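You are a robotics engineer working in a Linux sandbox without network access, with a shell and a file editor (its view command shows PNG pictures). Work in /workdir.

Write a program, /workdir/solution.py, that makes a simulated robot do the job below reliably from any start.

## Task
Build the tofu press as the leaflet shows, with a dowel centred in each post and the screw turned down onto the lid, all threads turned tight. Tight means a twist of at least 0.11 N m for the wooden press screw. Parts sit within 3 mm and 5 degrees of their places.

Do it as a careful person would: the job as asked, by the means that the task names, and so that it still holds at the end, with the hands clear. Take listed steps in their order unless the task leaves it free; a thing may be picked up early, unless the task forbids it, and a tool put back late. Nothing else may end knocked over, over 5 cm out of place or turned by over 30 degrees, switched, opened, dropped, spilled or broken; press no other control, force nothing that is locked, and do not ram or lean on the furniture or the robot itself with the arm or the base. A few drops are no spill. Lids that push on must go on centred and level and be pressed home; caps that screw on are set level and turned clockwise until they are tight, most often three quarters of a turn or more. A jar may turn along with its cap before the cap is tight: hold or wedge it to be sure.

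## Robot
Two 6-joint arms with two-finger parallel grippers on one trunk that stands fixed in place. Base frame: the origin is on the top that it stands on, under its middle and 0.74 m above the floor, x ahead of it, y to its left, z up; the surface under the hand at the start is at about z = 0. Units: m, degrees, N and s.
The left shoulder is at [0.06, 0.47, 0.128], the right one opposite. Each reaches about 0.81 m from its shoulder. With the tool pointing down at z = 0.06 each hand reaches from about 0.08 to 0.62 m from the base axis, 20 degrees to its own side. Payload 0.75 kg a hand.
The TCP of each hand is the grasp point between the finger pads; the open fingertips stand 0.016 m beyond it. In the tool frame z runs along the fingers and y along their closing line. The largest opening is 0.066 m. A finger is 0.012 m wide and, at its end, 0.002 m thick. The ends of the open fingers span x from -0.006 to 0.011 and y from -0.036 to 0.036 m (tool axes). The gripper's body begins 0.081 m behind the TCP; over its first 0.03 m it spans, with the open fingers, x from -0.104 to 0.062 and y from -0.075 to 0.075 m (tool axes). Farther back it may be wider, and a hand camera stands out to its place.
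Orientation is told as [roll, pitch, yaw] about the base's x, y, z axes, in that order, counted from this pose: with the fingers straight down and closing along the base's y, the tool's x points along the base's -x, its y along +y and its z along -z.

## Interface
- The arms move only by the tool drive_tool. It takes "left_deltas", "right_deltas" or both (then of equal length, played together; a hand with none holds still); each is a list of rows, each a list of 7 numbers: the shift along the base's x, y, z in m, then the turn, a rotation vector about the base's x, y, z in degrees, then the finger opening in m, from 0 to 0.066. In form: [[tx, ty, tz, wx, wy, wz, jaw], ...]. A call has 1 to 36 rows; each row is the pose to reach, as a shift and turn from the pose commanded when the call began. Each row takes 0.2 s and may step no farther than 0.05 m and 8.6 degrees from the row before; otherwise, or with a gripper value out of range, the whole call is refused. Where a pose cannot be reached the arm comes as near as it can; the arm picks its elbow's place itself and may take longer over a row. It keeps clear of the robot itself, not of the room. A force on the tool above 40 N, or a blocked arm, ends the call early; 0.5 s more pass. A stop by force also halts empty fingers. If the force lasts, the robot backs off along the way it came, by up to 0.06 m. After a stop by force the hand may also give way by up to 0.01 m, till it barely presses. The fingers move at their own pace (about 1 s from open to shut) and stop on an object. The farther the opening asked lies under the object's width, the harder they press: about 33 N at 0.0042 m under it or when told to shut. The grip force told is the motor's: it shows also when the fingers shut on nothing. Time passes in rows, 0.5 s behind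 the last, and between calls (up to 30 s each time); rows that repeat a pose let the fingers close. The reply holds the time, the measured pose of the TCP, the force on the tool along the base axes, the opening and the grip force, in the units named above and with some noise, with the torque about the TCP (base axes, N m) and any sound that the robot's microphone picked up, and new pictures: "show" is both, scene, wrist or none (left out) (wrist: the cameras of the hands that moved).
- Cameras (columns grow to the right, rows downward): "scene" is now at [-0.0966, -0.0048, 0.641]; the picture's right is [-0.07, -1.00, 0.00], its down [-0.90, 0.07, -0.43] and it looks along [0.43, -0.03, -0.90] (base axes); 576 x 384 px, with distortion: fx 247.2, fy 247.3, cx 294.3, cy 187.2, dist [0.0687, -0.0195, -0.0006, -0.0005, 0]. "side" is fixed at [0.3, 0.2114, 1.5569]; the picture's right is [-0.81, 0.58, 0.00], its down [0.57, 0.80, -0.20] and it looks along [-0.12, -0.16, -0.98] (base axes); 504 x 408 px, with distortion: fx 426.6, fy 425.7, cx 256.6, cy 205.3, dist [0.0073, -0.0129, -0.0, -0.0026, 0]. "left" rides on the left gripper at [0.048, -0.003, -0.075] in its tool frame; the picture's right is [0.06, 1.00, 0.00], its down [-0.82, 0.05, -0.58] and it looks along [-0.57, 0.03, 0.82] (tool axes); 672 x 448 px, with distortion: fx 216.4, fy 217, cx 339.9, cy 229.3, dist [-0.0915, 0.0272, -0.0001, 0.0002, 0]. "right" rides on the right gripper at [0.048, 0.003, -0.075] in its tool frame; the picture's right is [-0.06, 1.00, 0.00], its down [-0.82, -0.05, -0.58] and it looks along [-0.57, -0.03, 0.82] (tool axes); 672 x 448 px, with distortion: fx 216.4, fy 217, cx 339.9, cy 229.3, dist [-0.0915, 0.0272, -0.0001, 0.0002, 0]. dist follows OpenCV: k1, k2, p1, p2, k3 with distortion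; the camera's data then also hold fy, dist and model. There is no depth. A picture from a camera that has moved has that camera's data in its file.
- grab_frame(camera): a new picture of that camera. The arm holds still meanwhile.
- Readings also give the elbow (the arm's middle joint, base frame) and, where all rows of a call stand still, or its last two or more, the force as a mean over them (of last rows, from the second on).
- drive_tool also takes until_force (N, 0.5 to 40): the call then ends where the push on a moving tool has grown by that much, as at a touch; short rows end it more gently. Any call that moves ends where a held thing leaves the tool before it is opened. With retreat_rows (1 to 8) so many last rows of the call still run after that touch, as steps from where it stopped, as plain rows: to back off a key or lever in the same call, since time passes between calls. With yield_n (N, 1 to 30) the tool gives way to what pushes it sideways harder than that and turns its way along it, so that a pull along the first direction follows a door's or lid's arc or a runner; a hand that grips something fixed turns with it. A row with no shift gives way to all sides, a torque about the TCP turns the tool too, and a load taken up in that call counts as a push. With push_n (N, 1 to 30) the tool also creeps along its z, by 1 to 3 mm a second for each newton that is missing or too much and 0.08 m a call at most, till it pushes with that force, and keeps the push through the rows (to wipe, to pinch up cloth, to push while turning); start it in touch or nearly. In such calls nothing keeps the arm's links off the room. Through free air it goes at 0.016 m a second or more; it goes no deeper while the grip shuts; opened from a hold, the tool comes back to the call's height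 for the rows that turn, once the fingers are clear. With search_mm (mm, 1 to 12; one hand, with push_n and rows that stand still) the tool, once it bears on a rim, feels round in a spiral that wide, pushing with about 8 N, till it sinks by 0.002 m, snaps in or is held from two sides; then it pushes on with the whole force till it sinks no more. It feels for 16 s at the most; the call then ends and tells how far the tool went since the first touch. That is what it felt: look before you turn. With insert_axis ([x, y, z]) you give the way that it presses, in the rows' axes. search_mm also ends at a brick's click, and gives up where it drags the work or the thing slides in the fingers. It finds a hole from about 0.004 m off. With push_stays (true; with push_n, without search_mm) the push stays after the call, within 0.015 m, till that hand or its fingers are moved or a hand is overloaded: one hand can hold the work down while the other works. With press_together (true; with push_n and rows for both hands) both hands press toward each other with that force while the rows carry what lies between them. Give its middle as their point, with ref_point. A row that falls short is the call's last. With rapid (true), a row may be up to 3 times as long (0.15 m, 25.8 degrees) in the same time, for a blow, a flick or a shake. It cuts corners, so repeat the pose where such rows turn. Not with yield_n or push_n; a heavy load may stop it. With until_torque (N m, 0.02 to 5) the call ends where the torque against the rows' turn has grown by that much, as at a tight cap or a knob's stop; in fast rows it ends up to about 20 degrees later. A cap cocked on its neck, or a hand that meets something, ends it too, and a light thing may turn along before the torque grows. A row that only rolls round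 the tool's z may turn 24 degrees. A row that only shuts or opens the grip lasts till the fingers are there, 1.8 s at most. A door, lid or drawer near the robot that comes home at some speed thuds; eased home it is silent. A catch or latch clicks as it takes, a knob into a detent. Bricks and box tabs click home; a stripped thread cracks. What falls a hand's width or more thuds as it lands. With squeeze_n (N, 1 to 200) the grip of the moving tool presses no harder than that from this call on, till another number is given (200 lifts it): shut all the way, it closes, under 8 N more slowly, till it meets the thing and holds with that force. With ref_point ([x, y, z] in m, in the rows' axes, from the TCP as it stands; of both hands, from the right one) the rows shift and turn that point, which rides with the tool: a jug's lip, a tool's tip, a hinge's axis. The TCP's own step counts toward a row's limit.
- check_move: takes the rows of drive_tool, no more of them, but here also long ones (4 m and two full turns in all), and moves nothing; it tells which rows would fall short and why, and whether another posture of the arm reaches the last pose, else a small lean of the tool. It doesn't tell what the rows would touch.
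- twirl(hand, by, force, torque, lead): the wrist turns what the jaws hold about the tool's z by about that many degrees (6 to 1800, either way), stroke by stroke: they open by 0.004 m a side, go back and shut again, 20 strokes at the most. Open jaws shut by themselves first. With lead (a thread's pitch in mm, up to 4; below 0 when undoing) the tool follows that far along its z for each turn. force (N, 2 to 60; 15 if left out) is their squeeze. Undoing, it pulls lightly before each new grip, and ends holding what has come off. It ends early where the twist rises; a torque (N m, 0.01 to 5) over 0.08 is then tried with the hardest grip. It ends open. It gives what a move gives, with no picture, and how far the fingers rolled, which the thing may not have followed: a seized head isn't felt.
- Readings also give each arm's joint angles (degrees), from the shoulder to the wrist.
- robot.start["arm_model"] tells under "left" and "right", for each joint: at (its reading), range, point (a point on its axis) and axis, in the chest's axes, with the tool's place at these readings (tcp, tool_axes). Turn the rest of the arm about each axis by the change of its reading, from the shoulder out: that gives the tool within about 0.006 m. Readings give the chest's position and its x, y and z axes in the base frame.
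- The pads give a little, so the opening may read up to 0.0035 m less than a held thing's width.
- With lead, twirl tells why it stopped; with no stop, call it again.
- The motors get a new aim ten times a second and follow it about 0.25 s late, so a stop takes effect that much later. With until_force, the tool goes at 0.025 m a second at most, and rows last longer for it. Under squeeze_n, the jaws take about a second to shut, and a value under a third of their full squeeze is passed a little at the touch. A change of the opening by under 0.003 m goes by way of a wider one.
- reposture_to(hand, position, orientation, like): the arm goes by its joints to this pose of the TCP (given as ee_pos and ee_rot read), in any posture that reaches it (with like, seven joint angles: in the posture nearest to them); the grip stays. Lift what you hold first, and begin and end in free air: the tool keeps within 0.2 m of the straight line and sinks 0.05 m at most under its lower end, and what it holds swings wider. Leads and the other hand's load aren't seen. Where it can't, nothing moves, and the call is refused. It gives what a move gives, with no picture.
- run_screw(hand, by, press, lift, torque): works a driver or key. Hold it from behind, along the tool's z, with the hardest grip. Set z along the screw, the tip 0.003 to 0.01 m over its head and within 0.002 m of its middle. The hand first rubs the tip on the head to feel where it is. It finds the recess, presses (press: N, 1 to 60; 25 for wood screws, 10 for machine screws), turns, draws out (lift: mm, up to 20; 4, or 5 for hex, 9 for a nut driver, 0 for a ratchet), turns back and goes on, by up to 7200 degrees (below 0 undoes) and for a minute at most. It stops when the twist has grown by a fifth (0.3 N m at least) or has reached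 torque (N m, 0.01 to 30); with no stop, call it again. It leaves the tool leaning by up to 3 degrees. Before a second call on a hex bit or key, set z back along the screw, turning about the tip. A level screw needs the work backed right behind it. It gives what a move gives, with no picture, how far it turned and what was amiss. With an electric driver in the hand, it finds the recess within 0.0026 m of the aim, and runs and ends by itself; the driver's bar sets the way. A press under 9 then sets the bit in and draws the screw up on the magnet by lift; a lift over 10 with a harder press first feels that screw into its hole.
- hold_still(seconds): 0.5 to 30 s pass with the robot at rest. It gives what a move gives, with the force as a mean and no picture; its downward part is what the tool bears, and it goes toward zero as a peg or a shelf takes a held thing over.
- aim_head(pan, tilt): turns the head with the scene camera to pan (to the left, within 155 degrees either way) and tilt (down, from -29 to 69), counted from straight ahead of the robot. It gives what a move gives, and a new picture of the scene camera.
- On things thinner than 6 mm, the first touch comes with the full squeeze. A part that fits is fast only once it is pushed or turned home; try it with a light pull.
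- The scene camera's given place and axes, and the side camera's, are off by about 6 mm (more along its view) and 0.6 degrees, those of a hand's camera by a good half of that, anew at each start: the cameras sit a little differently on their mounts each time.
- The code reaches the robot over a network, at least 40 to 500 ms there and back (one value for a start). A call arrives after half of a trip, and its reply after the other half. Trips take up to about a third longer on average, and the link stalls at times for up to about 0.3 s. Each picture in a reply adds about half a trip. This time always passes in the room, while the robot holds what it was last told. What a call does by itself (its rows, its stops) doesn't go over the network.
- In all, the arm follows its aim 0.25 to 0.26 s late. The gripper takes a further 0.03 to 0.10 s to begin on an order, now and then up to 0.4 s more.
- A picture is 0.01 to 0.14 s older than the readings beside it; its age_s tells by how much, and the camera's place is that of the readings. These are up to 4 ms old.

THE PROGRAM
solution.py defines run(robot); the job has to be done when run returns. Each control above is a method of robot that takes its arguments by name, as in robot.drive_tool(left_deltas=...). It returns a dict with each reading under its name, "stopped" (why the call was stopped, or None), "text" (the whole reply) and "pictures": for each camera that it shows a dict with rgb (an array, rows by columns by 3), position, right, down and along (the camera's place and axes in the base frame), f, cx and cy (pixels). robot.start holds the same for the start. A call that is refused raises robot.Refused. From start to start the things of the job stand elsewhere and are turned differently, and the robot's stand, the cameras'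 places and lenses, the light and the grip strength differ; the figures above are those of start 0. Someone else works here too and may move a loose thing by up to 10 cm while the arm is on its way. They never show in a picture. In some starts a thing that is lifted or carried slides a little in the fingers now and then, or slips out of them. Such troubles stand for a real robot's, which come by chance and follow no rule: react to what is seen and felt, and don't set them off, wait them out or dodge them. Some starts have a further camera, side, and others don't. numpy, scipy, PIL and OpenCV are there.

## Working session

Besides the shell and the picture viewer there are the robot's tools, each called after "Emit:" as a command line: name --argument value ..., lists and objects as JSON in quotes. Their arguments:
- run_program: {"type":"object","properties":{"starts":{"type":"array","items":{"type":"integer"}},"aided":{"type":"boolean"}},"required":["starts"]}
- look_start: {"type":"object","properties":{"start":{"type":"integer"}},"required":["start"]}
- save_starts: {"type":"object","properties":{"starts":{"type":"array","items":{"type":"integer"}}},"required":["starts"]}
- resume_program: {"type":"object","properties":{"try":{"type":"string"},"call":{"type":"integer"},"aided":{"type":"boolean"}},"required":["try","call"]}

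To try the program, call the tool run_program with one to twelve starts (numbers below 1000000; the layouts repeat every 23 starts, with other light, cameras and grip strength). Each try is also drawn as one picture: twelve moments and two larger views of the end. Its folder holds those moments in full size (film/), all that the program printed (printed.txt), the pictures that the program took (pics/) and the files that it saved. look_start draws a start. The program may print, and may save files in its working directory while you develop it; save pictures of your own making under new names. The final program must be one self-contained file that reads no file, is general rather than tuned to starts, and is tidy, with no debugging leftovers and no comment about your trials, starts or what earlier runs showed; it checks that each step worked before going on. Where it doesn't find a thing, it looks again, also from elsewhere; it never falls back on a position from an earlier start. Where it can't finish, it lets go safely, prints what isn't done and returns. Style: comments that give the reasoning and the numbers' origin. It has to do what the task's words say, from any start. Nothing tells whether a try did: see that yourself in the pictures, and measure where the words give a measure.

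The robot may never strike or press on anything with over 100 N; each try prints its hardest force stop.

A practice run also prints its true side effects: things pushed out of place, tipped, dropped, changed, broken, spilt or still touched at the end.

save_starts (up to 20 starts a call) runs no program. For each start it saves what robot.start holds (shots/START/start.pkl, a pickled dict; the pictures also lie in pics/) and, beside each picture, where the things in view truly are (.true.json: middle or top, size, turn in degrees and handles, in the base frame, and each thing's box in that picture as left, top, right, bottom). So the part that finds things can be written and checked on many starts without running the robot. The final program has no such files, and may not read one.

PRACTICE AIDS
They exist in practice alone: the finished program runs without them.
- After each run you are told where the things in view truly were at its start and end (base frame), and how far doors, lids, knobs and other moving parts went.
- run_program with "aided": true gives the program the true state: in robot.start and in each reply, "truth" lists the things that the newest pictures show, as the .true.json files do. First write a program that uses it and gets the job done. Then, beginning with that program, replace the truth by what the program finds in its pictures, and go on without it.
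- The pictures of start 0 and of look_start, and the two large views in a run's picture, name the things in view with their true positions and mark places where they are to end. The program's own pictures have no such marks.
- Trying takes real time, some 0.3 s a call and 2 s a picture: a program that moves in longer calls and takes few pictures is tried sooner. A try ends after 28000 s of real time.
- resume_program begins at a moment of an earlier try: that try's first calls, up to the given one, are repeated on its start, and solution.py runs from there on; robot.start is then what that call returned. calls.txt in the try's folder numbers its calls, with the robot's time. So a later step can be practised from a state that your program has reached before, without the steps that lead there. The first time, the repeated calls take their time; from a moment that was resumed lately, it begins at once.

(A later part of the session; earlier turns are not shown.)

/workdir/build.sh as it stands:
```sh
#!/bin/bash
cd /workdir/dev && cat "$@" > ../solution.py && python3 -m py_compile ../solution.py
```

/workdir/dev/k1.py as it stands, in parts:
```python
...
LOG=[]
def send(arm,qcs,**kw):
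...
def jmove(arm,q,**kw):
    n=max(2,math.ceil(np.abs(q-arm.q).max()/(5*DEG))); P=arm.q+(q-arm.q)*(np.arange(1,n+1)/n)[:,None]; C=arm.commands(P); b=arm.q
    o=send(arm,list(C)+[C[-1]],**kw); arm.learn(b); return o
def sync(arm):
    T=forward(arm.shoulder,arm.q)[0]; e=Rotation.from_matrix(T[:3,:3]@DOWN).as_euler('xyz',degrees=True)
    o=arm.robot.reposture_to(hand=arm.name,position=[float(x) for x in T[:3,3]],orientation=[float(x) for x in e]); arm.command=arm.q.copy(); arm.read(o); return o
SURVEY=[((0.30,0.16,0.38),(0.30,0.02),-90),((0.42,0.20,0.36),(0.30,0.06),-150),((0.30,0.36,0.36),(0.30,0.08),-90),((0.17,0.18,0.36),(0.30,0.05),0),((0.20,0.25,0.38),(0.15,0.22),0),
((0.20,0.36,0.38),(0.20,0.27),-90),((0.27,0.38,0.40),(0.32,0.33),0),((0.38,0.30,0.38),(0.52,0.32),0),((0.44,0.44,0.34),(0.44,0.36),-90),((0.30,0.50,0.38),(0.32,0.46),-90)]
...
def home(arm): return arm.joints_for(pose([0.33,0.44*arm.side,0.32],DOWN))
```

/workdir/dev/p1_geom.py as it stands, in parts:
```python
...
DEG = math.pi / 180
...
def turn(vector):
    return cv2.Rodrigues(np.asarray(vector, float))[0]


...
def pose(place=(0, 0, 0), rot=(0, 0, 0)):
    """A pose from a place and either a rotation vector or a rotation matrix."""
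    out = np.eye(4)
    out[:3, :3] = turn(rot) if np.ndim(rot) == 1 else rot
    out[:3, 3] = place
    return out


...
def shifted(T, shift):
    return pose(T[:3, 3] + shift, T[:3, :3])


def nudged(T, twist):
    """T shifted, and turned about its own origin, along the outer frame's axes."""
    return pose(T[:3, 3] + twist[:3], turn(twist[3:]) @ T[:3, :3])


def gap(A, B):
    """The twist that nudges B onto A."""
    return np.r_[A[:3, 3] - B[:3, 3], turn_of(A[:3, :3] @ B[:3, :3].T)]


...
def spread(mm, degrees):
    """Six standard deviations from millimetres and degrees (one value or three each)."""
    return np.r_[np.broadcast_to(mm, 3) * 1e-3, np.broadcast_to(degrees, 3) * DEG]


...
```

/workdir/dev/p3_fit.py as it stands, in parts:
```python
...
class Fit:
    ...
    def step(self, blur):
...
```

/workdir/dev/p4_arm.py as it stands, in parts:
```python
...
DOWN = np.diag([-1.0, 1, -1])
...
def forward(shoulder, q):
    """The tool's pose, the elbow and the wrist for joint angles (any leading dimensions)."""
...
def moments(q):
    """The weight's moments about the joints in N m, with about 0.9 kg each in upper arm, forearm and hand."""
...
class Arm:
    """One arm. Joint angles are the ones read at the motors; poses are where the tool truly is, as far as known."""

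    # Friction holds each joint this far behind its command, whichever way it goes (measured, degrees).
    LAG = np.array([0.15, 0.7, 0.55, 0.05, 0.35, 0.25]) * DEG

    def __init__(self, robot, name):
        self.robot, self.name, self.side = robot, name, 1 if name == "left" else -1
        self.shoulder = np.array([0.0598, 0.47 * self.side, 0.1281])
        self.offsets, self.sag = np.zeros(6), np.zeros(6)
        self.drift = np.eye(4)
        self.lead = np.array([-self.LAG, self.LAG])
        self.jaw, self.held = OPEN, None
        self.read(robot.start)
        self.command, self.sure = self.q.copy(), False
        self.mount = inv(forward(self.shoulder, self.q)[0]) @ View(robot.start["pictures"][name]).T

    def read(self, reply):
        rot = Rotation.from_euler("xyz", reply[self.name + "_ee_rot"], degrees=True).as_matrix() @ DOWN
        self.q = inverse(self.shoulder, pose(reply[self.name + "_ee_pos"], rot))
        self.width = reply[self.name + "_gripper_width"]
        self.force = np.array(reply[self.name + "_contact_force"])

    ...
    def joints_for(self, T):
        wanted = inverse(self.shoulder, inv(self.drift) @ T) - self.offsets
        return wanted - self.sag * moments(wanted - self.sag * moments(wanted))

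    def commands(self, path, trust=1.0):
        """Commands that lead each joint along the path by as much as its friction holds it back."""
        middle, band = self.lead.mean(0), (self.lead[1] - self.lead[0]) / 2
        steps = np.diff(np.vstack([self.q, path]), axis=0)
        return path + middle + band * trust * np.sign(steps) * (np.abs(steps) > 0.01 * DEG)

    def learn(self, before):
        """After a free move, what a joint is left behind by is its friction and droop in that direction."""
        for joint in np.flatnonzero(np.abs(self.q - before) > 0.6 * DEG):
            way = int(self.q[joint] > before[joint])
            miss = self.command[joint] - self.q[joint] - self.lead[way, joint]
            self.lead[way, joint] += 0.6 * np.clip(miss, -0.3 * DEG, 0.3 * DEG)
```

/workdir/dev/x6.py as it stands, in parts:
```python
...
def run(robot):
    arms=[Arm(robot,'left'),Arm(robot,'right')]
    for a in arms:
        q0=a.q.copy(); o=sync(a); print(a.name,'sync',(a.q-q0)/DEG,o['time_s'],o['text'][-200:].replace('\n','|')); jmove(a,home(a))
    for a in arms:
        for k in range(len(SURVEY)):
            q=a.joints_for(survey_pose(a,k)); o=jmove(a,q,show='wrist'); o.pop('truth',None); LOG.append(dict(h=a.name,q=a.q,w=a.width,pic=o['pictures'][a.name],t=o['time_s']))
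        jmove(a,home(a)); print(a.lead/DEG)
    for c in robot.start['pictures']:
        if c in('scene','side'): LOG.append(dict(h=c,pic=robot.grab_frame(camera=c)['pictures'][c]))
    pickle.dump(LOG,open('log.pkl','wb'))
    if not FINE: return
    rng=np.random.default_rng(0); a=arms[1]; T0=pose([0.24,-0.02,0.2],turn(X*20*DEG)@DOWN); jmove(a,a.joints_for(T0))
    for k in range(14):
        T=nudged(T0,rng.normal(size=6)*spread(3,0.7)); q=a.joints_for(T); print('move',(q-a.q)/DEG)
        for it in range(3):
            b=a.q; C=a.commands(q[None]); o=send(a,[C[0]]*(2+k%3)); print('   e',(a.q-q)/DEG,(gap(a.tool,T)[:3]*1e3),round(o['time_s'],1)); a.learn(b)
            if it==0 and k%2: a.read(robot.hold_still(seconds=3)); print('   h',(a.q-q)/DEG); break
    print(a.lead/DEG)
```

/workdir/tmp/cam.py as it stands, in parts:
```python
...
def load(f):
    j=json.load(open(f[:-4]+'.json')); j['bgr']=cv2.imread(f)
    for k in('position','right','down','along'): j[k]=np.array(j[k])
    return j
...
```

```bash
cd /workdir && cat > tmp/v3.py <<'E'
import pickle,numpy as np,glob
np.set_printoptions(precision=2,suppress=True,linewidth=200,sign=' ')
L=pickle.load(open(sorted(glob.glob('runs/*_start0/log.pkl'))[-1],'rb')); D=np.pi/180
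tag=None
for l in L:
    if l['tag']!=tag:
        tag=l['tag']; print(tag)
        if 'tri' in tag: q0=l['qc']
    if tag=='step1': continue
    if tag=='tri1' and round((l['qc']-q0)[0]/D*4)%2: continue
    print(f"{l['t']:.1f} {(l['qc']-q0)[0]/D:5.2f}",(l['q']-q0)/D*[1,1,-1,1,1,1])
E
python3 tmp/v3.py
```

```text
tri0
4.6  0.00 [ 0.12  1.12 -0.61 -0.28  0.14  0.16]
5.8  0.25 [ 0.13  1.16 -0.56  0.09  0.32  0.17]
7.0  0.50 [ 0.45  1.16 -0.41  0.21  0.41  0.51]
8.2  0.75 [ 0.63  1.19 -0.29  0.53  0.42  0.67]
9.4  1.00 [ 1.01  1.34  0.32  0.61  1.02  1.17]
10.6  1.25 [ 1.2   1.51  0.43  1.23  1.24  1.25]
11.8  1.50 [ 1.57  1.57  0.51  1.3   1.28  1.64]
13.0  1.75 [ 1.76  2.04  0.94  1.34  1.69  1.89]
14.2  2.00 [ 1.97  2.16  0.98  1.57  1.7   2.09]
15.4  1.75 [ 1.8   2.09  0.84  1.66  1.66  2.11]
16.6  1.50 [ 1.46  2.16  1.01  1.65  1.56  1.74]
17.9  1.25 [ 1.38  2.14  0.99  1.12  1.55  1.7 ]
19.1  1.00 [ 1.19  2.12  0.9   0.88  1.15  1.56]
20.3  0.75 [ 0.99  2.15  0.78  0.62  1.    1.35]
21.5  0.50 [ 0.69  2.06  0.59  0.3   0.87  1.03]
22.7  0.25 [ 0.27  1.98 -0.03  0.38  0.26  0.59]
23.9  0.00 [ 0.04  1.65 -0.26 -0.21 -0.03  0.26]
25.1 -0.25 [-0.18  1.52 -0.43 -0.35 -0.13  0.13]
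26.3 -0.50 [-0.48  1.38 -0.67 -0.3  -0.32 -0.22]
27.5 -0.75 [-0.62  0.98 -0.94 -0.76 -0.52 -0.35]
28.7 -1.00 [-0.79  0.69 -1.13 -1.3  -0.79 -0.52]
29.9 -1.25 [-1.08  0.61 -1.23 -1.33 -0.83 -0.72]
31.1 -1.50 [-1.41  0.05 -1.9  -1.48 -1.71 -1.08]
32.4 -1.75 [-1.76  0.03 -1.93 -1.55 -1.76 -1.45]
33.6 -2.00 [-1.92 -0.28 -2.1  -1.83 -1.91 -2.14]
34.8 -1.75 [-1.92 -0.34 -2.23 -1.78 -1.71 -2.01]
36.0 -1.50 [-1.65 -0.32 -2.07 -1.56 -1.11 -1.76]
37.2 -1.25 [-1.21 -0.32 -1.86 -1.61 -1.12 -1.29]
38.4 -1.00 [-1.12 -0.29 -1.52 -1.28 -0.88 -1.21]
39.6 -0.75 [-0.77 -0.26 -1.38 -1.03 -0.51 -0.69]
40.8 -0.50 [-0.64 -0.21 -1.23 -0.85 -0.44 -0.56]
42.0 -0.25 [-0.53  0.11 -0.88 -0.25 -0.12 -0.46]
43.2  0.00 [-0.1   0.32 -0.87 -0.19 -0.3  -0.04]
44.5  0.25 [ 0.14  0.36 -0.72 -0.06 -0.12  0.13]
45.7  0.50 [ 0.45  0.97  0.03  0.18  0.81  0.58]
46.9  0.75 [ 0.77  0.99  0.06  0.18  0.81  0.92]
48.1  1.00 [ 0.87  1.12 -0.04  0.76  0.73  0.96]
step0
49.1  3.00 [ 3.06  3.28  2.05  2.73  2.86  2.89]
50.4  3.00 [ 3.08  3.3   2.1   2.7   2.86  3.02]
52.1  3.00 [ 3.09  3.34  2.17  2.7   2.9   3.04]
56.0  3.00 [ 3.07  3.36  2.19  2.7   2.91  3.02]
57.1 -3.00 [-3.13 -1.36 -3.45 -2.75 -2.94 -2.82]
58.5 -3.00 [-3.17 -1.5  -3.66 -2.88 -3.08 -2.98]
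60.3 -3.00 [-3.17 -1.53 -3.68 -2.88 -3.07 -2.98]
64.1 -3.00 [-3.16 -1.6  -3.71 -2.88 -3.03 -2.97]
65.3  1.50 [ 1.47  1.78  0.7   1.23  1.47  1.25]
66.6  1.50 [ 1.47  2.02  1.19  1.31  1.98  1.32]
68.4  1.50 [ 1.44  1.99  1.14  1.36  1.87  1.28]
72.2  1.50 [ 1.43  2.06  1.27  1.36  1.94  1.28]
73.2 -1.50 [-1.54  0.66 -0.8  -1.32 -0.67 -1.08]
74.5 -1.50 [-1.54  0.6  -0.8  -1.38 -0.65 -1.18]
76.2 -1.50 [-1.54  0.57 -0.82 -1.38 -0.65 -1.17]
80.0 -1.50 [-1.55  0.49 -0.9  -1.38 -0.64 -1.18]
81.2  3.00 [ 2.86  3.65  2.51  2.82  2.9   2.69]
82.5  3.00 [ 2.83  3.79  2.76  2.91  3.15  2.91]
84.3  3.00 [ 2.89  3.81  2.84  2.8   3.15  2.97]
88.1  3.00 [ 2.9   3.87  2.95  2.79  3.21  3.  ]
89.3  3.50 [ 3.31  3.9   2.93  3.32  3.23  3.29]
90.6  3.50 [ 3.35  4.07  3.07  3.23  3.6   3.39]
92.4  3.50 [ 3.34  4.04  3.04  3.27  3.5   3.37]
96.2  3.50 [ 3.37  4.15  3.24  3.33  3.61  3.52]
97.2  4.50 [ 4.36  4.89  3.69  4.49  4.35  4.34]
98.5  4.50 [ 4.35  4.93  3.77  4.58  4.42  4.34]
100.3  4.50 [ 4.36  4.97  3.85  4.58  4.46  4.36]
104.1  4.50 [ 4.29  5.03  3.91  4.63  4.39  4.28]
tri1
108.1  0.00 [-0.04  0.19 -0.37 -0.12  0.14 -0.  ]
110.5  0.50 [ 0.47  0.6  -0.29  0.18  0.22  0.32]
112.9  1.00 [ 0.87  1.07  0.22  1.07  0.88  1.06]
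115.3  1.50 [ 1.32  1.57  0.77  1.45  1.41  1.12]
117.7  2.00 [ 1.93  2.07  1.27  1.84  1.88  1.63]
120.1  1.50 [ 1.64  2.25  1.49  1.61  1.95  1.59]
122.6  1.00 [ 1.12  2.24  1.24  1.26  1.46  1.16]
125.0  0.50 [ 0.67  1.79  0.61  0.73  0.79  0.95]
127.4  0.00 [ 0.2   1.12 -0.11  0.07  0.07  0.27]
129.8 -0.50 [-0.43  0.54 -0.69 -0.36 -0.5  -0.33]
132.3 -1.00 [-0.92  0.36 -0.78 -0.84 -0.71 -1.07]
134.7 -1.50 [-1.48 -0.06 -1.37 -1.31 -1.2  -1.38]
137.2 -2.00 [-1.91 -0.69 -1.87 -1.77 -1.76 -2.06]
139.6 -1.50 [-1.61 -0.77 -1.94 -1.74 -1.52 -1.87]
142.0 -1.00 [-1.05 -0.63 -1.64 -1.07 -0.92 -1.03]
144.4 -0.50 [-0.61 -0.44 -1.43 -0.37 -0.62 -0.7 ]
146.8  0.00 [-0.13  0.29 -0.69 -0.09 -0.06 -0.01]
149.2  0.50 [ 0.48  0.7  -0.13  0.14  0.55  0.43]
151.6  1.00 [ 0.94  0.94  0.01  0.86  0.7   0.79]
step1
```

```bash
cd /workdir && cat > dev/x7.py <<'E'
PIXEL_ORIGIN=0
np.set_printoptions(precision=2,suppress=True,linewidth=200,sign=' ')
def run(robot):
    a=Arm(robot,'right'); sync(a); sg=np.array([1,1,-1,1,1,1])
    T0=pose([0.24,-0.02,0.2],turn(X*20*DEG)@DOWN); q0=a.joints_for(T0); jmove(a,q0); send(a,[q0]*2)
    def rec(tag,o): LOG.append((tag,o['time_s'],a.command.copy(),a.q.copy(),o['right_joint angles'],a.force))
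    for k in range(12): rec('same',send(a,[q0]*2))
    for k in range(8): rec('tiny',send(a,[q0+sg*0.02*DEG*(k%2)]*2))
    for tag,n,hold in (('fast1',1,0),('fast4',1,3),('slow',8,1)):
        for k in range(8):
            send(a,[q0-sg*3*DEG]*2)
            rec(tag,send(a,[q0-sg*3*DEG*(1-j/n) for j in range(1,n+1)]+[q0]*hold))
    for k in range(8): rec('onecall',send(a,[q0-sg*3*DEG]*3+[q0-sg*3*DEG*(1-j/4) for j in range(1,5)]+[q0]))
    pickle.dump(LOG,open('log.pkl','wb'))
E
./build.sh p1_geom.py p3_fit.py p4_arm.py k1.py x7.py
```

```text
(no output)
```

Emit:
run_program --starts '[0]'

```text
start 0: the program ran to its end; ended at 119 s after 79 calls; force stops 0; side effects: none; picture: runs/011_start0/film.png
truly, at the start (base frame, m): tofu press base middle [0.371, -0.027, 0.02], turned 7.0 degrees; long mould side middle [0.417, 0.371, 0.04], turned -114.0 degrees; short mould side middle [0.307, 0.43, 0.038], turned -114.0 degrees; press post middle [0.26, -0.521, 0.082], turned 94.0 degrees; beam dowel middle [0.36, -0.212, 0.024], turned -92.0 degrees; long mould side middle [0.363, 0.395, 0.04], turned -114.0 degrees; short mould side middle [0.252, 0.454, 0.038], turned -114.0 degrees; press post middle [0.126, -0.216, 0.082], turned 21.0 degrees; beam dowel middle [0.357, -0.282, 0.024], turned -92.0 degrees; mould lid middle [0.289, 0.226, 0.048], turned -116.0 degrees; press beam middle [0.271, -0.309, 0.033], turned -92.0 degrees; wooden press screw middle [0.439, -0.29, 0.049], turned 90.0 degrees; blue draining board middle [0.371, -0.314, 0.018], turned -92.0 degrees; blue draining board middle [0.308, 0.358, 0.011], turned -114.0 degrees; tofu press leaflet middle [0.631, 0.112, 0.133], turned -90.0 degrees
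truly, at the end (base frame, m): tofu press base middle [0.371, -0.027, 0.02], turned 7.0 degrees; long mould side middle [0.417, 0.371, 0.04], turned -114.0 degrees; short mould side middle [0.307, 0.43, 0.038], turned -114.0 degrees; press post middle [0.26, -0.521, 0.082], turned 94.0 degrees; beam dowel middle [0.36, -0.212, 0.024], turned -92.0 degrees; long mould side middle [0.363, 0.395, 0.04], turned -114.0 degrees; short mould side middle [0.252, 0.454, 0.038], turned -114.0 degrees; press post middle [0.126, -0.216, 0.082], turned 21.0 degrees; beam dowel middle [0.357, -0.282, 0.024], turned -92.0 degrees; mould lid middle [0.289, 0.226, 0.048], turned -116.0 degrees; press beam middle [0.271, -0.309, 0.033], turned -92.0 degrees; wooden press screw middle [0.439, -0.29, 0.049], turned 90.0 degrees; blue draining board middle [0.308, 0.358, 0.011], turned -114.0 degrees; blue draining board middle [0.371, -0.314, 0.018], turned -92.0 degrees; tofu press leaflet middle [0.631, 0.112, 0.133], turned -90.0 degrees
```

```bash
cd /workdir && cat > tmp/v3.py <<'E'
import pickle,numpy as np,glob
for f in ('p1_geom','p3_fit','p4_arm'): exec(open(f'/workdir/dev/{f}.py').read())
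np.set_printoptions(precision=2,suppress=True,linewidth=200,sign=' ')
L=pickle.load(open(sorted(glob.glob('runs/*_start0/log.pkl'))[-1],'rb')); S=np.array([0.0598,-0.47,0.1281])
for tag,t,qc,q,j,f in L: print(f'{tag:7} {t:5.1f}',(q-qc)/DEG*[1,1,-1,1,1,1],gap(forward(S,q)[0],forward(S,qc)[0])/spread(1,1),(np.delete(j,2)-q/DEG)[:6])
E
python3 tmp/v3.py
```

```text
same      5.8 [ 0.05  0.92 -0.78 -0.07 -0.08  0.24] [ -0.8   -1.4  -12.6   -1.5    0.7   -0.19] [ 0.03  0.12 -0.17  0.02  0.1  -0.02]
same      7.0 [ 0.05  0.98 -0.68 -0.08 -0.04  0.26] [ -0.7   -1.1  -12.5   -1.5    0.7   -0.19] [ 0.02  0.06 -0.07  0.02  0.06 -0.03]
same      8.2 [ 0.04  0.99 -0.63 -0.08  0.    0.25] [ -0.6   -1.1  -12.3   -1.5    0.7   -0.19] [ 0.03  0.06 -0.12  0.02  0.01 -0.02]
same      9.4 [ 0.08  0.97 -0.63 -0.18 -0.03  0.3 ] [ -0.6   -1.   -12.2   -1.5    0.6   -0.19] [-0.01  0.07 -0.12  0.13  0.05 -0.08]
same     10.7 [ 0.07  0.98 -0.58 -0.18  0.01  0.3 ] [ -0.5   -1.   -12.    -1.5    0.6   -0.19] [-0.    0.07 -0.07  0.13  0.01 -0.07]
same     11.9 [ 0.07  0.93 -0.6  -0.19  0.04  0.3 ] [ -0.6   -1.2  -11.7   -1.5    0.6   -0.19] [-0.    0.11 -0.09  0.13 -0.03 -0.08]
same     13.1 [ 0.05  0.87 -0.68 -0.13 -0.07  0.26] [ -0.6   -1.2  -11.6   -1.4    0.6   -0.19] [ 0.02  0.17 -0.17  0.07  0.08 -0.03]
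same     14.3 [ 0.04  0.88 -0.65 -0.13 -0.05  0.25] [ -0.5   -1.2  -11.5   -1.4    0.6   -0.19] [ 0.03  0.17 -0.15  0.07  0.06 -0.02]
same     15.5 [ 0.04  0.87 -0.62 -0.13 -0.01  0.26] [ -0.5   -1.2  -11.3   -1.4    0.6   -0.19] [ 0.03  0.17 -0.21  0.07  0.12 -0.03]
same     16.7 [ 0.04  0.87 -0.61 -0.13  0.01  0.26] [ -0.5   -1.2  -11.2   -1.4    0.6   -0.19] [ 0.03  0.17 -0.2   0.07  0.11 -0.03]
same     17.9 [ 0.03  0.88 -0.59 -0.13  0.01  0.25] [ -0.4   -1.2  -11.2   -1.4    0.6   -0.19] [ 0.04  0.06 -0.18  0.07  0.1  -0.02]
same     19.1 [ 0.02  0.89 -0.56 -0.12  0.04  0.24] [ -0.3   -1.2  -11.1   -1.4    0.6   -0.19] [ 0.05  0.06 -0.16  0.07  0.08 -0.01]
tiny     20.3 [ 0.02  0.88 -0.55 -0.13  0.06  0.24] [ -0.3   -1.2  -11.    -1.4    0.6   -0.19] [ 0.05  0.06 -0.14  0.07  0.06 -0.02]
tiny     21.5 [-0.    0.86 -0.55 -0.15  0.05  0.23] [ -0.1   -1.32 -10.85  -1.39   0.57  -0.2 ] [ 0.05  0.06 -0.12  0.07  0.04 -0.02]
tiny     22.7 [ 0.02  0.88 -0.52 -0.13  0.09  0.25] [ -0.3   -1.2  -10.8   -1.4    0.6   -0.19] [ 0.05  0.06 -0.11  0.07  0.02 -0.02]
tiny     23.9 [-0.    0.86 -0.54 -0.15  0.07  0.23] [ -0.1   -1.32 -10.75  -1.39   0.57  -0.2 ] [ 0.05  0.06 -0.11  0.07  0.02 -0.02]
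tiny     25.1 [ 0.01  0.89 -0.49 -0.13  0.12  0.24] [ -0.2   -1.2  -10.7   -1.4    0.6   -0.19] [ 0.07  0.06 -0.08  0.07 -0.   -0.01]
tiny     26.3 [-0.    0.85 -0.54 -0.1  -0.02  0.21] [ -0.1   -1.02 -10.65  -1.29   0.57  -0.2 ] [ 0.06  0.07 -0.12  0.02  0.12 -0.  ]
tiny     27.5 [ 0.01  0.86 -0.55 -0.08 -0.01  0.22] [ -0.3   -1.   -10.7   -1.3    0.6   -0.19] [ 0.06  0.09 -0.14  0.02  0.12  0.01]
tiny     28.7 [ 0.    0.83 -0.58 -0.1  -0.03  0.21] [ -0.2   -1.12 -10.65  -1.29   0.57  -0.2 ] [ 0.05  0.1  -0.15  0.02  0.13 -0.01]
fast1    30.9 [ 0.03  0.35 -0.74 -0.21 -0.32 -0.11] [-0.1 -1.4 -7.4 -0.8  0.1  0.1] [ 0.04  0.09 -0.14  0.06  0.13 -0.06]
fast1    33.1 [ 0.16  0.05 -1.21 -0.48 -0.49  0.03] [-1.  -2.7 -7.7 -0.9 -0.1  0.1] [ 0.01  0.09 -0.2   0.02  0.11 -0.  ]
fast1    35.5 [-0.04  0.08 -0.94 -0.12 -0.09 -0.26] [-0.6 -3.1 -6.6 -0.9  0.2  0.2] [ 0.02  0.06 -0.13  0.07  0.11 -0.01]
fast1    37.7 [ 0.02  0.54 -0.35 -0.17 -0.2  -0.11] [ 0.4 -0.2 -6.6 -0.7  0.1  0.1] [ 0.05  0.11 -0.14  0.02  0.11 -0.07]
fast1    39.9 [-0.01 -0.01 -1.13 -0.21 -0.12 -0.12] [-0.9 -3.8 -7.  -1.   0.2  0.1] [-0.01  0.05 -0.13  0.05  0.13 -0.15]
fast1    42.1 [-0.15  0.55 -0.45 -0.14  0.04 -0.36] [ 1.1 -1.7 -7.6 -1.   0.2  0.2] [ 0.02  0.09 -0.04  0.09 -0.02 -0.02]
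fast1    44.4 [-0.03  0.27 -0.68 -0.13 -0.02 -0.24] [-0.3 -2.2 -6.6 -0.9  0.2  0.2] [ 0.    0.07 -0.17 -0.02  0.13 -0.04]
fast1    46.6 [-0.1  -0.03 -1.58  0.07 -0.63 -0.43] [-0.9 -3.7 -8.9 -0.8  0.3  0.2] [-0.03  0.08 -0.07 -0.02  0.05 -0.04]
fast4    49.4 [ 0.15  0.16 -1.23 -0.19 -0.16  0.14] [-2.2 -3.3 -9.  -1.2  0.4  0. ] [ 0.03  0.08 -0.02  0.03 -0.03 -0.11]
fast4    52.2 [ 0.02  0.38 -0.61 -0.06 -0.01 -0.2 ] [-0.7 -1.6 -7.  -0.9  0.3  0.2] [ 0.06  0.06 -0.1   0.    0.03  0.02]
fast4    55.0 [ 0.22  0.19 -0.9  -0.37 -0.38  0.1 ] [-1.4 -1.5 -7.  -0.8 -0.   0.1] [-0.05  0.16 -0.19  0.01  0.1  -0.07]
fast4    57.9 [ 0.04  0.16 -1.14 -0.26 -0.43 -0.11] [-0.6 -2.6 -8.2 -0.9  0.1  0.1] [ 0.03  0.08 -0.23 -0.    0.15 -0.06]
fast4    60.7 [ 0.17  0.27 -1.   -0.39 -0.47  0.03] [-0.9 -1.7 -8.3 -0.9 -0.   0.1] [ 0.    0.07 -0.09  0.03  0.09 -0.1 ]
fast4    63.5 [ 0.23  0.38 -0.75 -0.28 -0.16  0.13] [-1.7 -1.3 -7.9 -1.   0.2  0.1] [-0.06  0.16 -0.24  0.13  0.18 -0.1 ]
fast4    66.3 [-0.09 -0.14 -1.37 -0.16 -0.32 -0.13] [-0.6 -4.3 -7.2 -0.9  0.2  0. ] [ 0.06  0.08 -0.06  0.01  0.04 -0.04]
fast4    69.1 [-0.16  0.11 -1.03 -0.15 -0.21 -0.19] [ 0.4 -3.4 -7.2 -0.9  0.2  0. ] [ 0.03  0.04 -0.02  0.09  0.03 -0.08]
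slow     73.0 [-0.28  0.26 -0.73  0.11 -0.06 -0.31] [ 0.9 -2.7 -6.7 -0.8  0.4  0. ] [ 0.05  0.08 -0.12  0.03  0.07 -0.06]
slow     76.8 [-0.28  0.33 -0.57  0.03  0.11 -0.5 ] [ 1.2 -2.7 -6.5 -0.9  0.3  0.2] [ 0.05  0.11 -0.16  0.01  0.11  0.02]
slow     80.6 [-0.15  0.29 -0.89 -0.05 -0.21 -0.19] [ 0.4 -2.6 -7.8 -0.9  0.3  0. ] [ 0.02  0.06 -0.08  0.1   0.02 -0.08]
slow     84.5 [-0.09  0.09 -1.07 -0.25 -0.17  0.01] [-0.  -3.6 -7.4 -1.   0.2 -0.1] [ 0.06  0.06 -0.06 -0.01 -0.01 -0.08]
slow     88.3 [-0.17  0.36 -0.69 -0.17  0.21 -0.24] [ 0.6 -3.3 -7.6 -1.2  0.3  0.1] [ 0.04  0.09 -0.18  0.12  0.11 -0.03]
slow     92.1 [-0.1   0.26 -0.7  -0.07  0.12  0.03] [-0.2 -2.8 -6.7 -1.   0.4 -0.1] [ 0.07  0.09 -0.19  0.02  0.1   0.  ]
slow     95.9 [-0.13  0.33 -0.82 -0.22 -0.04 -0.24] [ 0.6 -3.  -8.  -1.1  0.2  0.1] [ 0.    0.11 -0.11  0.06  0.15 -0.14]
slow     99.7 [-0.01  0.18 -0.91 -0.31 -0.24 -0.23] [ 0.  -2.6 -7.1 -0.9 -0.   0.2] [-0.02  0.07 -0.1   0.06  0.06 -0.04]
onecall 102.2 [-0.07  0.03 -1.   -0.16 -0.23 -0.31] [-0.2 -3.1 -6.4 -0.8  0.1  0.2] [ 0.04  0.11 -0.19  0.    0.14 -0.06]
onecall 104.6 [-0.15  0.16 -1.07 -0.29 -0.38 -0.3 ] [ 1.  -3.2 -7.8 -0.9 -0.   0.1] [ 0.02  0.09 -0.16  0.04  0.09 -0.07]
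onecall 107.0 [-0.13 -0.03 -1.41 -0.26 -0.52 -0.41] [ 0.3 -4.  -8.2 -0.9 -0.   0.2] [ 0.1   0.17 -0.2   0.    0.13  0.04]
onecall 109.4 [-0.01 -0.02 -1.36 -0.39 -0.54 -0.28] [-0.1 -3.6 -8.  -0.9 -0.1  0.2] [-0.02  0.16 -0.25  0.13  0.05 -0.09]
onecall 111.8 [-0.22  0.08 -1.31  0.   -0.52 -0.53] [ 0.5 -3.5 -8.4 -0.8  0.2  0.2] [ 0.09  0.16 -0.21  0.04  0.03 -0.04]
onecall 114.2 [-0.06  0.34 -0.81 -0.1  -0.09 -0.18] [-0.2 -2.4 -7.9 -1.   0.3  0.1] [ 0.03  0.   -0.    0.05  0.01  0.01]
onecall 116.6 [-0.13  0.15 -1.17 -0.17 -0.42 -0.41] [ 0.4 -3.2 -8.3 -0.9  0.1  0.2] [ 0.    0.09 -0.16  0.01  0.13 -0.07]
onecall 119.0 [-0.01  0.25 -0.82 -0.15 -0.04 -0.32] [-0.6 -2.6 -7.3 -1.   0.2  0.3] [-0.02  0.09 -0.11 -0.    0.05  0.05]
```

```bash
cd /workdir && cat > dev/x7.py <<'E'
PIXEL_ORIGIN=0
np.set_printoptions(precision=2,suppress=True,linewidth=200,sign=' ')
def run(robot):
    a=Arm(robot,'right'); sync(a)
    T0=pose([0.10,-0.12,0.25],DOWN); q0=a.joints_for(T0); jmove(a,q0); send(a,[q0]*2); T=T0
    def rec(tag,o): LOG.append((tag,o['time_s'],a.command.copy(),a.q.copy(),o['right_joint angles'],a.force))
    for s in (2,0.15,0.3,0.6,1.0,2,4):
        for k in range(12): T=shifted(T,X*s*1e-3); rec(f'x{s}',send(a,[a.joints_for(T)]))
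    for k in range(12):
        P=[]
        for j in range(10): T=shifted(T,X*0.3e-3); P.append(a.joints_for(T))
        rec('10x.3',send(a,P))
    for k in range(12): T=nudged(T,np.r_[0,0,0,0,0,1*DEG]); rec('rot1',send(a,[a.joints_for(T)]))
    pickle.dump(LOG,open('log.pkl','wb'))
E
./build.sh p1_geom.py p3_fit.py p4_arm.py k1.py x7.py
```

```text
(no output)
```

Emit:
run_program --starts '[0]'

```text
start 0: the program ran to its end; ended at 136 s after 111 calls; force stops 0; side effects: none; picture: runs/012_start0/film.png
truly, at the start (base frame, m): tofu press base middle [0.371, -0.027, 0.02], turned 7.0 degrees; long mould side middle [0.417, 0.371, 0.04], turned -114.0 degrees; short mould side middle [0.307, 0.43, 0.038], turned -114.0 degrees; press post middle [0.26, -0.521, 0.082], turned 94.0 degrees; beam dowel middle [0.36, -0.212, 0.024], turned -92.0 degrees; long mould side middle [0.363, 0.395, 0.04], turned -114.0 degrees; short mould side middle [0.252, 0.454, 0.038], turned -114.0 degrees; press post middle [0.126, -0.216, 0.082], turned 21.0 degrees; beam dowel middle [0.357, -0.282, 0.024], turned -92.0 degrees; mould lid middle [0.289, 0.226, 0.048], turned -116.0 degrees; press beam middle [0.271, -0.309, 0.033], turned -92.0 degrees; wooden press screw middle [0.439, -0.29, 0.049], turned 90.0 degrees; blue draining board middle [0.371, -0.314, 0.018], turned -92.0 degrees; blue draining board middle [0.308, 0.358, 0.011], turned -114.0 degrees; tofu press leaflet middle [0.631, 0.112, 0.133], turned -90.0 degrees
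truly, at the end (base frame, m): tofu press base middle [0.371, -0.027, 0.02], turned 7.0 degrees; long mould side middle [0.417, 0.371, 0.04], turned -114.0 degrees; short mould side middle [0.307, 0.43, 0.038], turned -114.0 degrees; press post middle [0.26, -0.521, 0.082], turned 94.0 degrees; beam dowel middle [0.36, -0.212, 0.024], turned -92.0 degrees; long mould side middle [0.363, 0.395, 0.04], turned -114.0 degrees; short mould side middle [0.252, 0.454, 0.038], turned -114.0 degrees; press post middle [0.126, -0.216, 0.082], turned 21.0 degrees; beam dowel middle [0.357, -0.282, 0.024], turned -92.0 degrees; mould lid middle [0.289, 0.226, 0.048], turned -116.0 degrees; press beam middle [0.271, -0.309, 0.033], turned -92.0 degrees; wooden press screw middle [0.439, -0.29, 0.049], turned 90.0 degrees; blue draining board middle [0.371, -0.314, 0.018], turned -92.0 degrees; blue draining board middle [0.308, 0.358, 0.011], turned -114.0 degrees; tofu press leaflet middle [0.631, 0.112, 0.133], turned -90.0 degrees
```

```bash
cd /workdir && cat > tmp/v3.py <<'E'
import pickle,numpy as np,glob
for f in ('p1_geom','p3_fit','p4_arm'): exec(open(f'/workdir/dev/{f}.py').read())
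np.set_printoptions(precision=1,suppress=True,linewidth=200,sign=' ')
L=pickle.load(open(sorted(glob.glob('runs/*_start0/log.pkl'))[-1],'rb')); S=np.array([0.0598,-0.47,0.1281])
E=np.array([gap(forward(S,q)[0],forward(S,qc)[0])/spread(1,1) for tag,t,qc,q,j,f in L])
for k in range(0,len(L),12):
    for ax in (0,1,2,5): print(f'{L[k][0]:6}',ax,E[k:k+12,ax])
E
python3 tmp/v3.py
```

```text
x2     0 [-1.4 -0.8 -0.2 -1.2 -2.2 -1.5 -1.2 -0.8 -0.7 -0.7 -0.5 -0.6]
x2     1 [-1.3 -1.7 -1.6 -1.6 -1.8 -2.1 -2.2 -2.2 -2.4 -2.3 -1.5 -2.1]
x2     2 [-6.5 -6.5 -5.4 -5.1 -4.8 -4.9 -4.9 -4.8 -4.9 -6.3 -5.9 -5.8]
x2     5 [-0.1  0.   0.   0.   0.   0.  -0.1  0.   0.   0.   0.  -0.1]
x0.15  0 [-0.5 -0.5 -0.7 -0.8 -0.9 -0.9 -1.1 -1.3 -0.3 -0.4 -0.5 -0.4]
x0.15  1 [-1.2 -1.1 -1.  -0.9 -0.8 -0.8 -0.7 -0.8 -1.  -1.  -0.9 -0.9]
x0.15  2 [-6.3 -6.2 -6.  -5.9 -5.8 -5.8 -5.8 -5.7 -5.5 -5.4 -5.  -5. ]
x0.15  5 [-0.1  0.   0.   0.  -0.1  0.   0.   0.   0.   0.   0.   0. ]
x0.3   0 [-0.6 -0.8 -1.1 -0.4 -0.5 -0.8 -1.1 -0.1 -0.4 -0.6 -0.9 -1.2]
x0.3   1 [-0.9 -0.8 -0.7 -0.6 -0.6 -0.5 -0.5 -0.6 -0.5 -0.5 -0.4 -0.4]
x0.3   2 [-5.  -5.  -5.1 -5.1 -5.  -5.  -5.  -5.  -5.  -4.9 -4.9 -4.9]
x0.3   5 [ 0.  0.  0.  0.  0.  0.  0.  0.  0.  0.  0.  0.]
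x0.6   0 [-0.8 -1.4 -1.  -0.7 -1.2 -0.9 -1.5 -1.1 -0.8 -1.4 -0.8 -1.4]
x0.6   1 [-0.6 -0.5 -0.9 -0.9 -0.9 -0.8 -0.7 -0.9 -1.1 -1.1 -1.  -0.9]
x0.6   2 [-5.2 -5.1 -5.  -4.8 -4.7 -5.5 -5.3 -5.1 -4.9 -4.9 -4.8 -4.9]
x0.6   5 [ 0.   0.   0.   0.   0.   0.   0.   0.   0.  -0.1  0.  -0.1]
x1.0   0 [-1.1 -0.6 -0.6 -0.7 -0.8 -0.6 -1.  -1.1 -1.5 -1.5 -1.6 -1.5]
x1.0   1 [-1.4 -1.5 -1.3 -1.6 -1.7 -1.4 -1.6 -1.6 -1.8 -1.8 -1.8 -2. ]
x1.0   2 [-4.9 -4.9 -5.1 -5.1 -5.2 -4.7 -5.  -5.1 -4.9 -4.9 -4.8 -4.7]
x1.0   5 [ 0.  0.  0.  0.  0.  0.  0.  0.  0.  0.  0.  0.]
x2     0 [-1.6 -1.6 -1.4 -1.6 -0.3 -0.2 -0.5 -0.7 -0.7 -0.2 -0.5 -0.6]
x2     1 [-2.2 -1.6 -2.  -0.8 -1.  -1.  -1.1 -1.6 -1.4 -1.8 -2.1 -2. ]
x2     2 [-5.1 -5.6 -5.6 -5.1 -4.9 -5.5 -5.6 -5.7 -5.3 -5.8 -6.  -5.3]
x2     5 [ 0.   0.   0.   0.   0.   0.   0.   0.   0.  -0.1 -0.1 -0.1]
x4     0 [-0.8 -1.7 -1.8 -1.1 -1.2 -1.4 -1.2 -1.2 -1.5 -1.4 -0.5 -0.8]
x4     1 [-2.3 -1.9 -2.  -1.2 -1.3 -1.5 -1.9 -2.  -1.2 -1.3 -0.9 -0.8]
x4     2 [-6.  -6.4 -6.7 -6.  -5.6 -6.3 -5.6 -6.2 -5.5 -6.2 -6.1 -6.5]
x4     5 [ 0.   0.  -0.1  0.   0.  -0.1  0.   0.  -0.1 -0.1 -0.1 -0.1]
10x.3  0 [-1.7 -1.6 -1.6 -1.3 -1.  -2.1 -1.3 -1.7 -2.1 -1.5 -1.3 -2.1]
10x.3  1 [-0.6 -1.3 -1.3 -1.2 -1.4 -1.1 -0.8 -0.8 -0.3 -0.7 -0.9 -0.9]
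10x.3  2 [-5.7 -5.6 -5.6 -6.4 -5.9 -5.7 -5.7 -5.3 -5.  -5.3 -5.8 -5.5]
10x.3  5 [ 0.   0.   0.   0.  -0.1  0.   0.   0.   0.  -0.1  0.   0. ]
rot1   0 [-1.8 -1.4 -1.3 -1.  -0.7 -0.2 -0.2 -0.2 -0.1 -0.1 -0.1 -0.1]
rot1   1 [-0.9 -0.9 -0.7 -0.9 -1.  -0.9 -0.9 -0.8 -0.8 -0.7 -0.7 -0.6]
rot1   2 [-6.3 -6.1 -6.1 -6.  -5.9 -6.1 -6.1 -6.1 -6.1 -6.1 -6.1 -6.1]
rot1   5 [-0.1 -0.1 -0.2 -0.3 -0.3 -0.3 -0.1 -0.2 -0.3 -0.4 -0.4 -0.4]
```

```bash
cd /workdir
python3 - <<'E'
s=open('/workdir/dev/p4_arm.py').read()
a=s.index('    def commands(')
s=s[:a]+'''    def commands(self, path, trust=0.85):
        """Commands that lead each joint along the path by as much as its weight and friction hold it back."""
        load = moments(path)
        droop, band = -0.13 * DEG * load, self.LAG + [0, 0.045 * DEG, 0, 0, 0, 0] * np.abs(load)
        # A joint that is already pulled harder than that keeps its lead, so that repeated tries add up.
        lead, before, out = self.command - self.q + 0.13 * DEG * moments(self.q), self.q, []
        for q, low, wide in zip(path, droop, band):
            way = np.sign(q - before) * (np.abs(q - before) > 0.02 * DEG)
            most = 1.3 * wide + 0.25 * DEG
            lead = np.where(way == 0, np.clip(lead, -most, most), way * np.clip(way * lead, trust * wide, most))
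            before = np.where(way == 0, before, q)
            out.append(q + low + lead)
        return np.array(out)
'''
s=s.replace("[0.15, 0.7, 0.55, 0.05, 0.35, 0.25]","[0.1, 0.35, 0.35, 0.18, 0.25, 0.25]").replace("        self.lead = np.array([-self.LAG, self.LAG])\n","")
open('/workdir/dev/p4_arm.py','w').write(s)
s=open('/workdir/dev/k1.py').read().replace("; arm.learn(b)","")
open('/workdir/dev/k1.py','w').write(s)
s=open('/workdir/dev/x6.py').read()
s=s[:s.index("    if not FINE")].replace("; print(a.lead/DEG)","").replace(",o['text'][-200:].replace('\\n','|')","")+'''    rng=np.random.default_rng(0); F=[]
    for a in arms:
      for T0 in (pose([0.24,0.0,0.21],turn(-a.side*X*20*DEG)@DOWN),):
        jmove(a,a.joints_for(T0))
        for k in range(4):
            T=nudged(T0,rng.normal(size=6)*spread(3,0.7)); q=a.joints_for(T)
            for it in range(5):
                e=q-a.q; C=a.commands(np.where(np.abs(e)>0.06*DEG,q,a.q)[None],0.75); o=send(a,[C[0]]); F.append((a.name,k,it,a.q-q,gap(a.tool,T)))
        for k in range(2):
            T=a.tool
            for d in (-0.015,0.015):
                T1=shifted(a.tool,Z*d); P=a.joints_for(np.array([shifted(a.tool,Z*d*j/3) for j in (1,2,3)])); send(a,a.commands(P,1.0)); F.append((a.name,k,10+(d>0),a.q-P[-1],gap(a.tool,T1)))
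        jmove(a,home(a))
    pickle.dump(F,open('fine.pkl','wb'))
'''
open('/workdir/dev/x6.py','w').write(s)
E
./build.sh p1_geom.py p3_fit.py p4_arm.py k1.py x6.py
```

```text
(no output)
```

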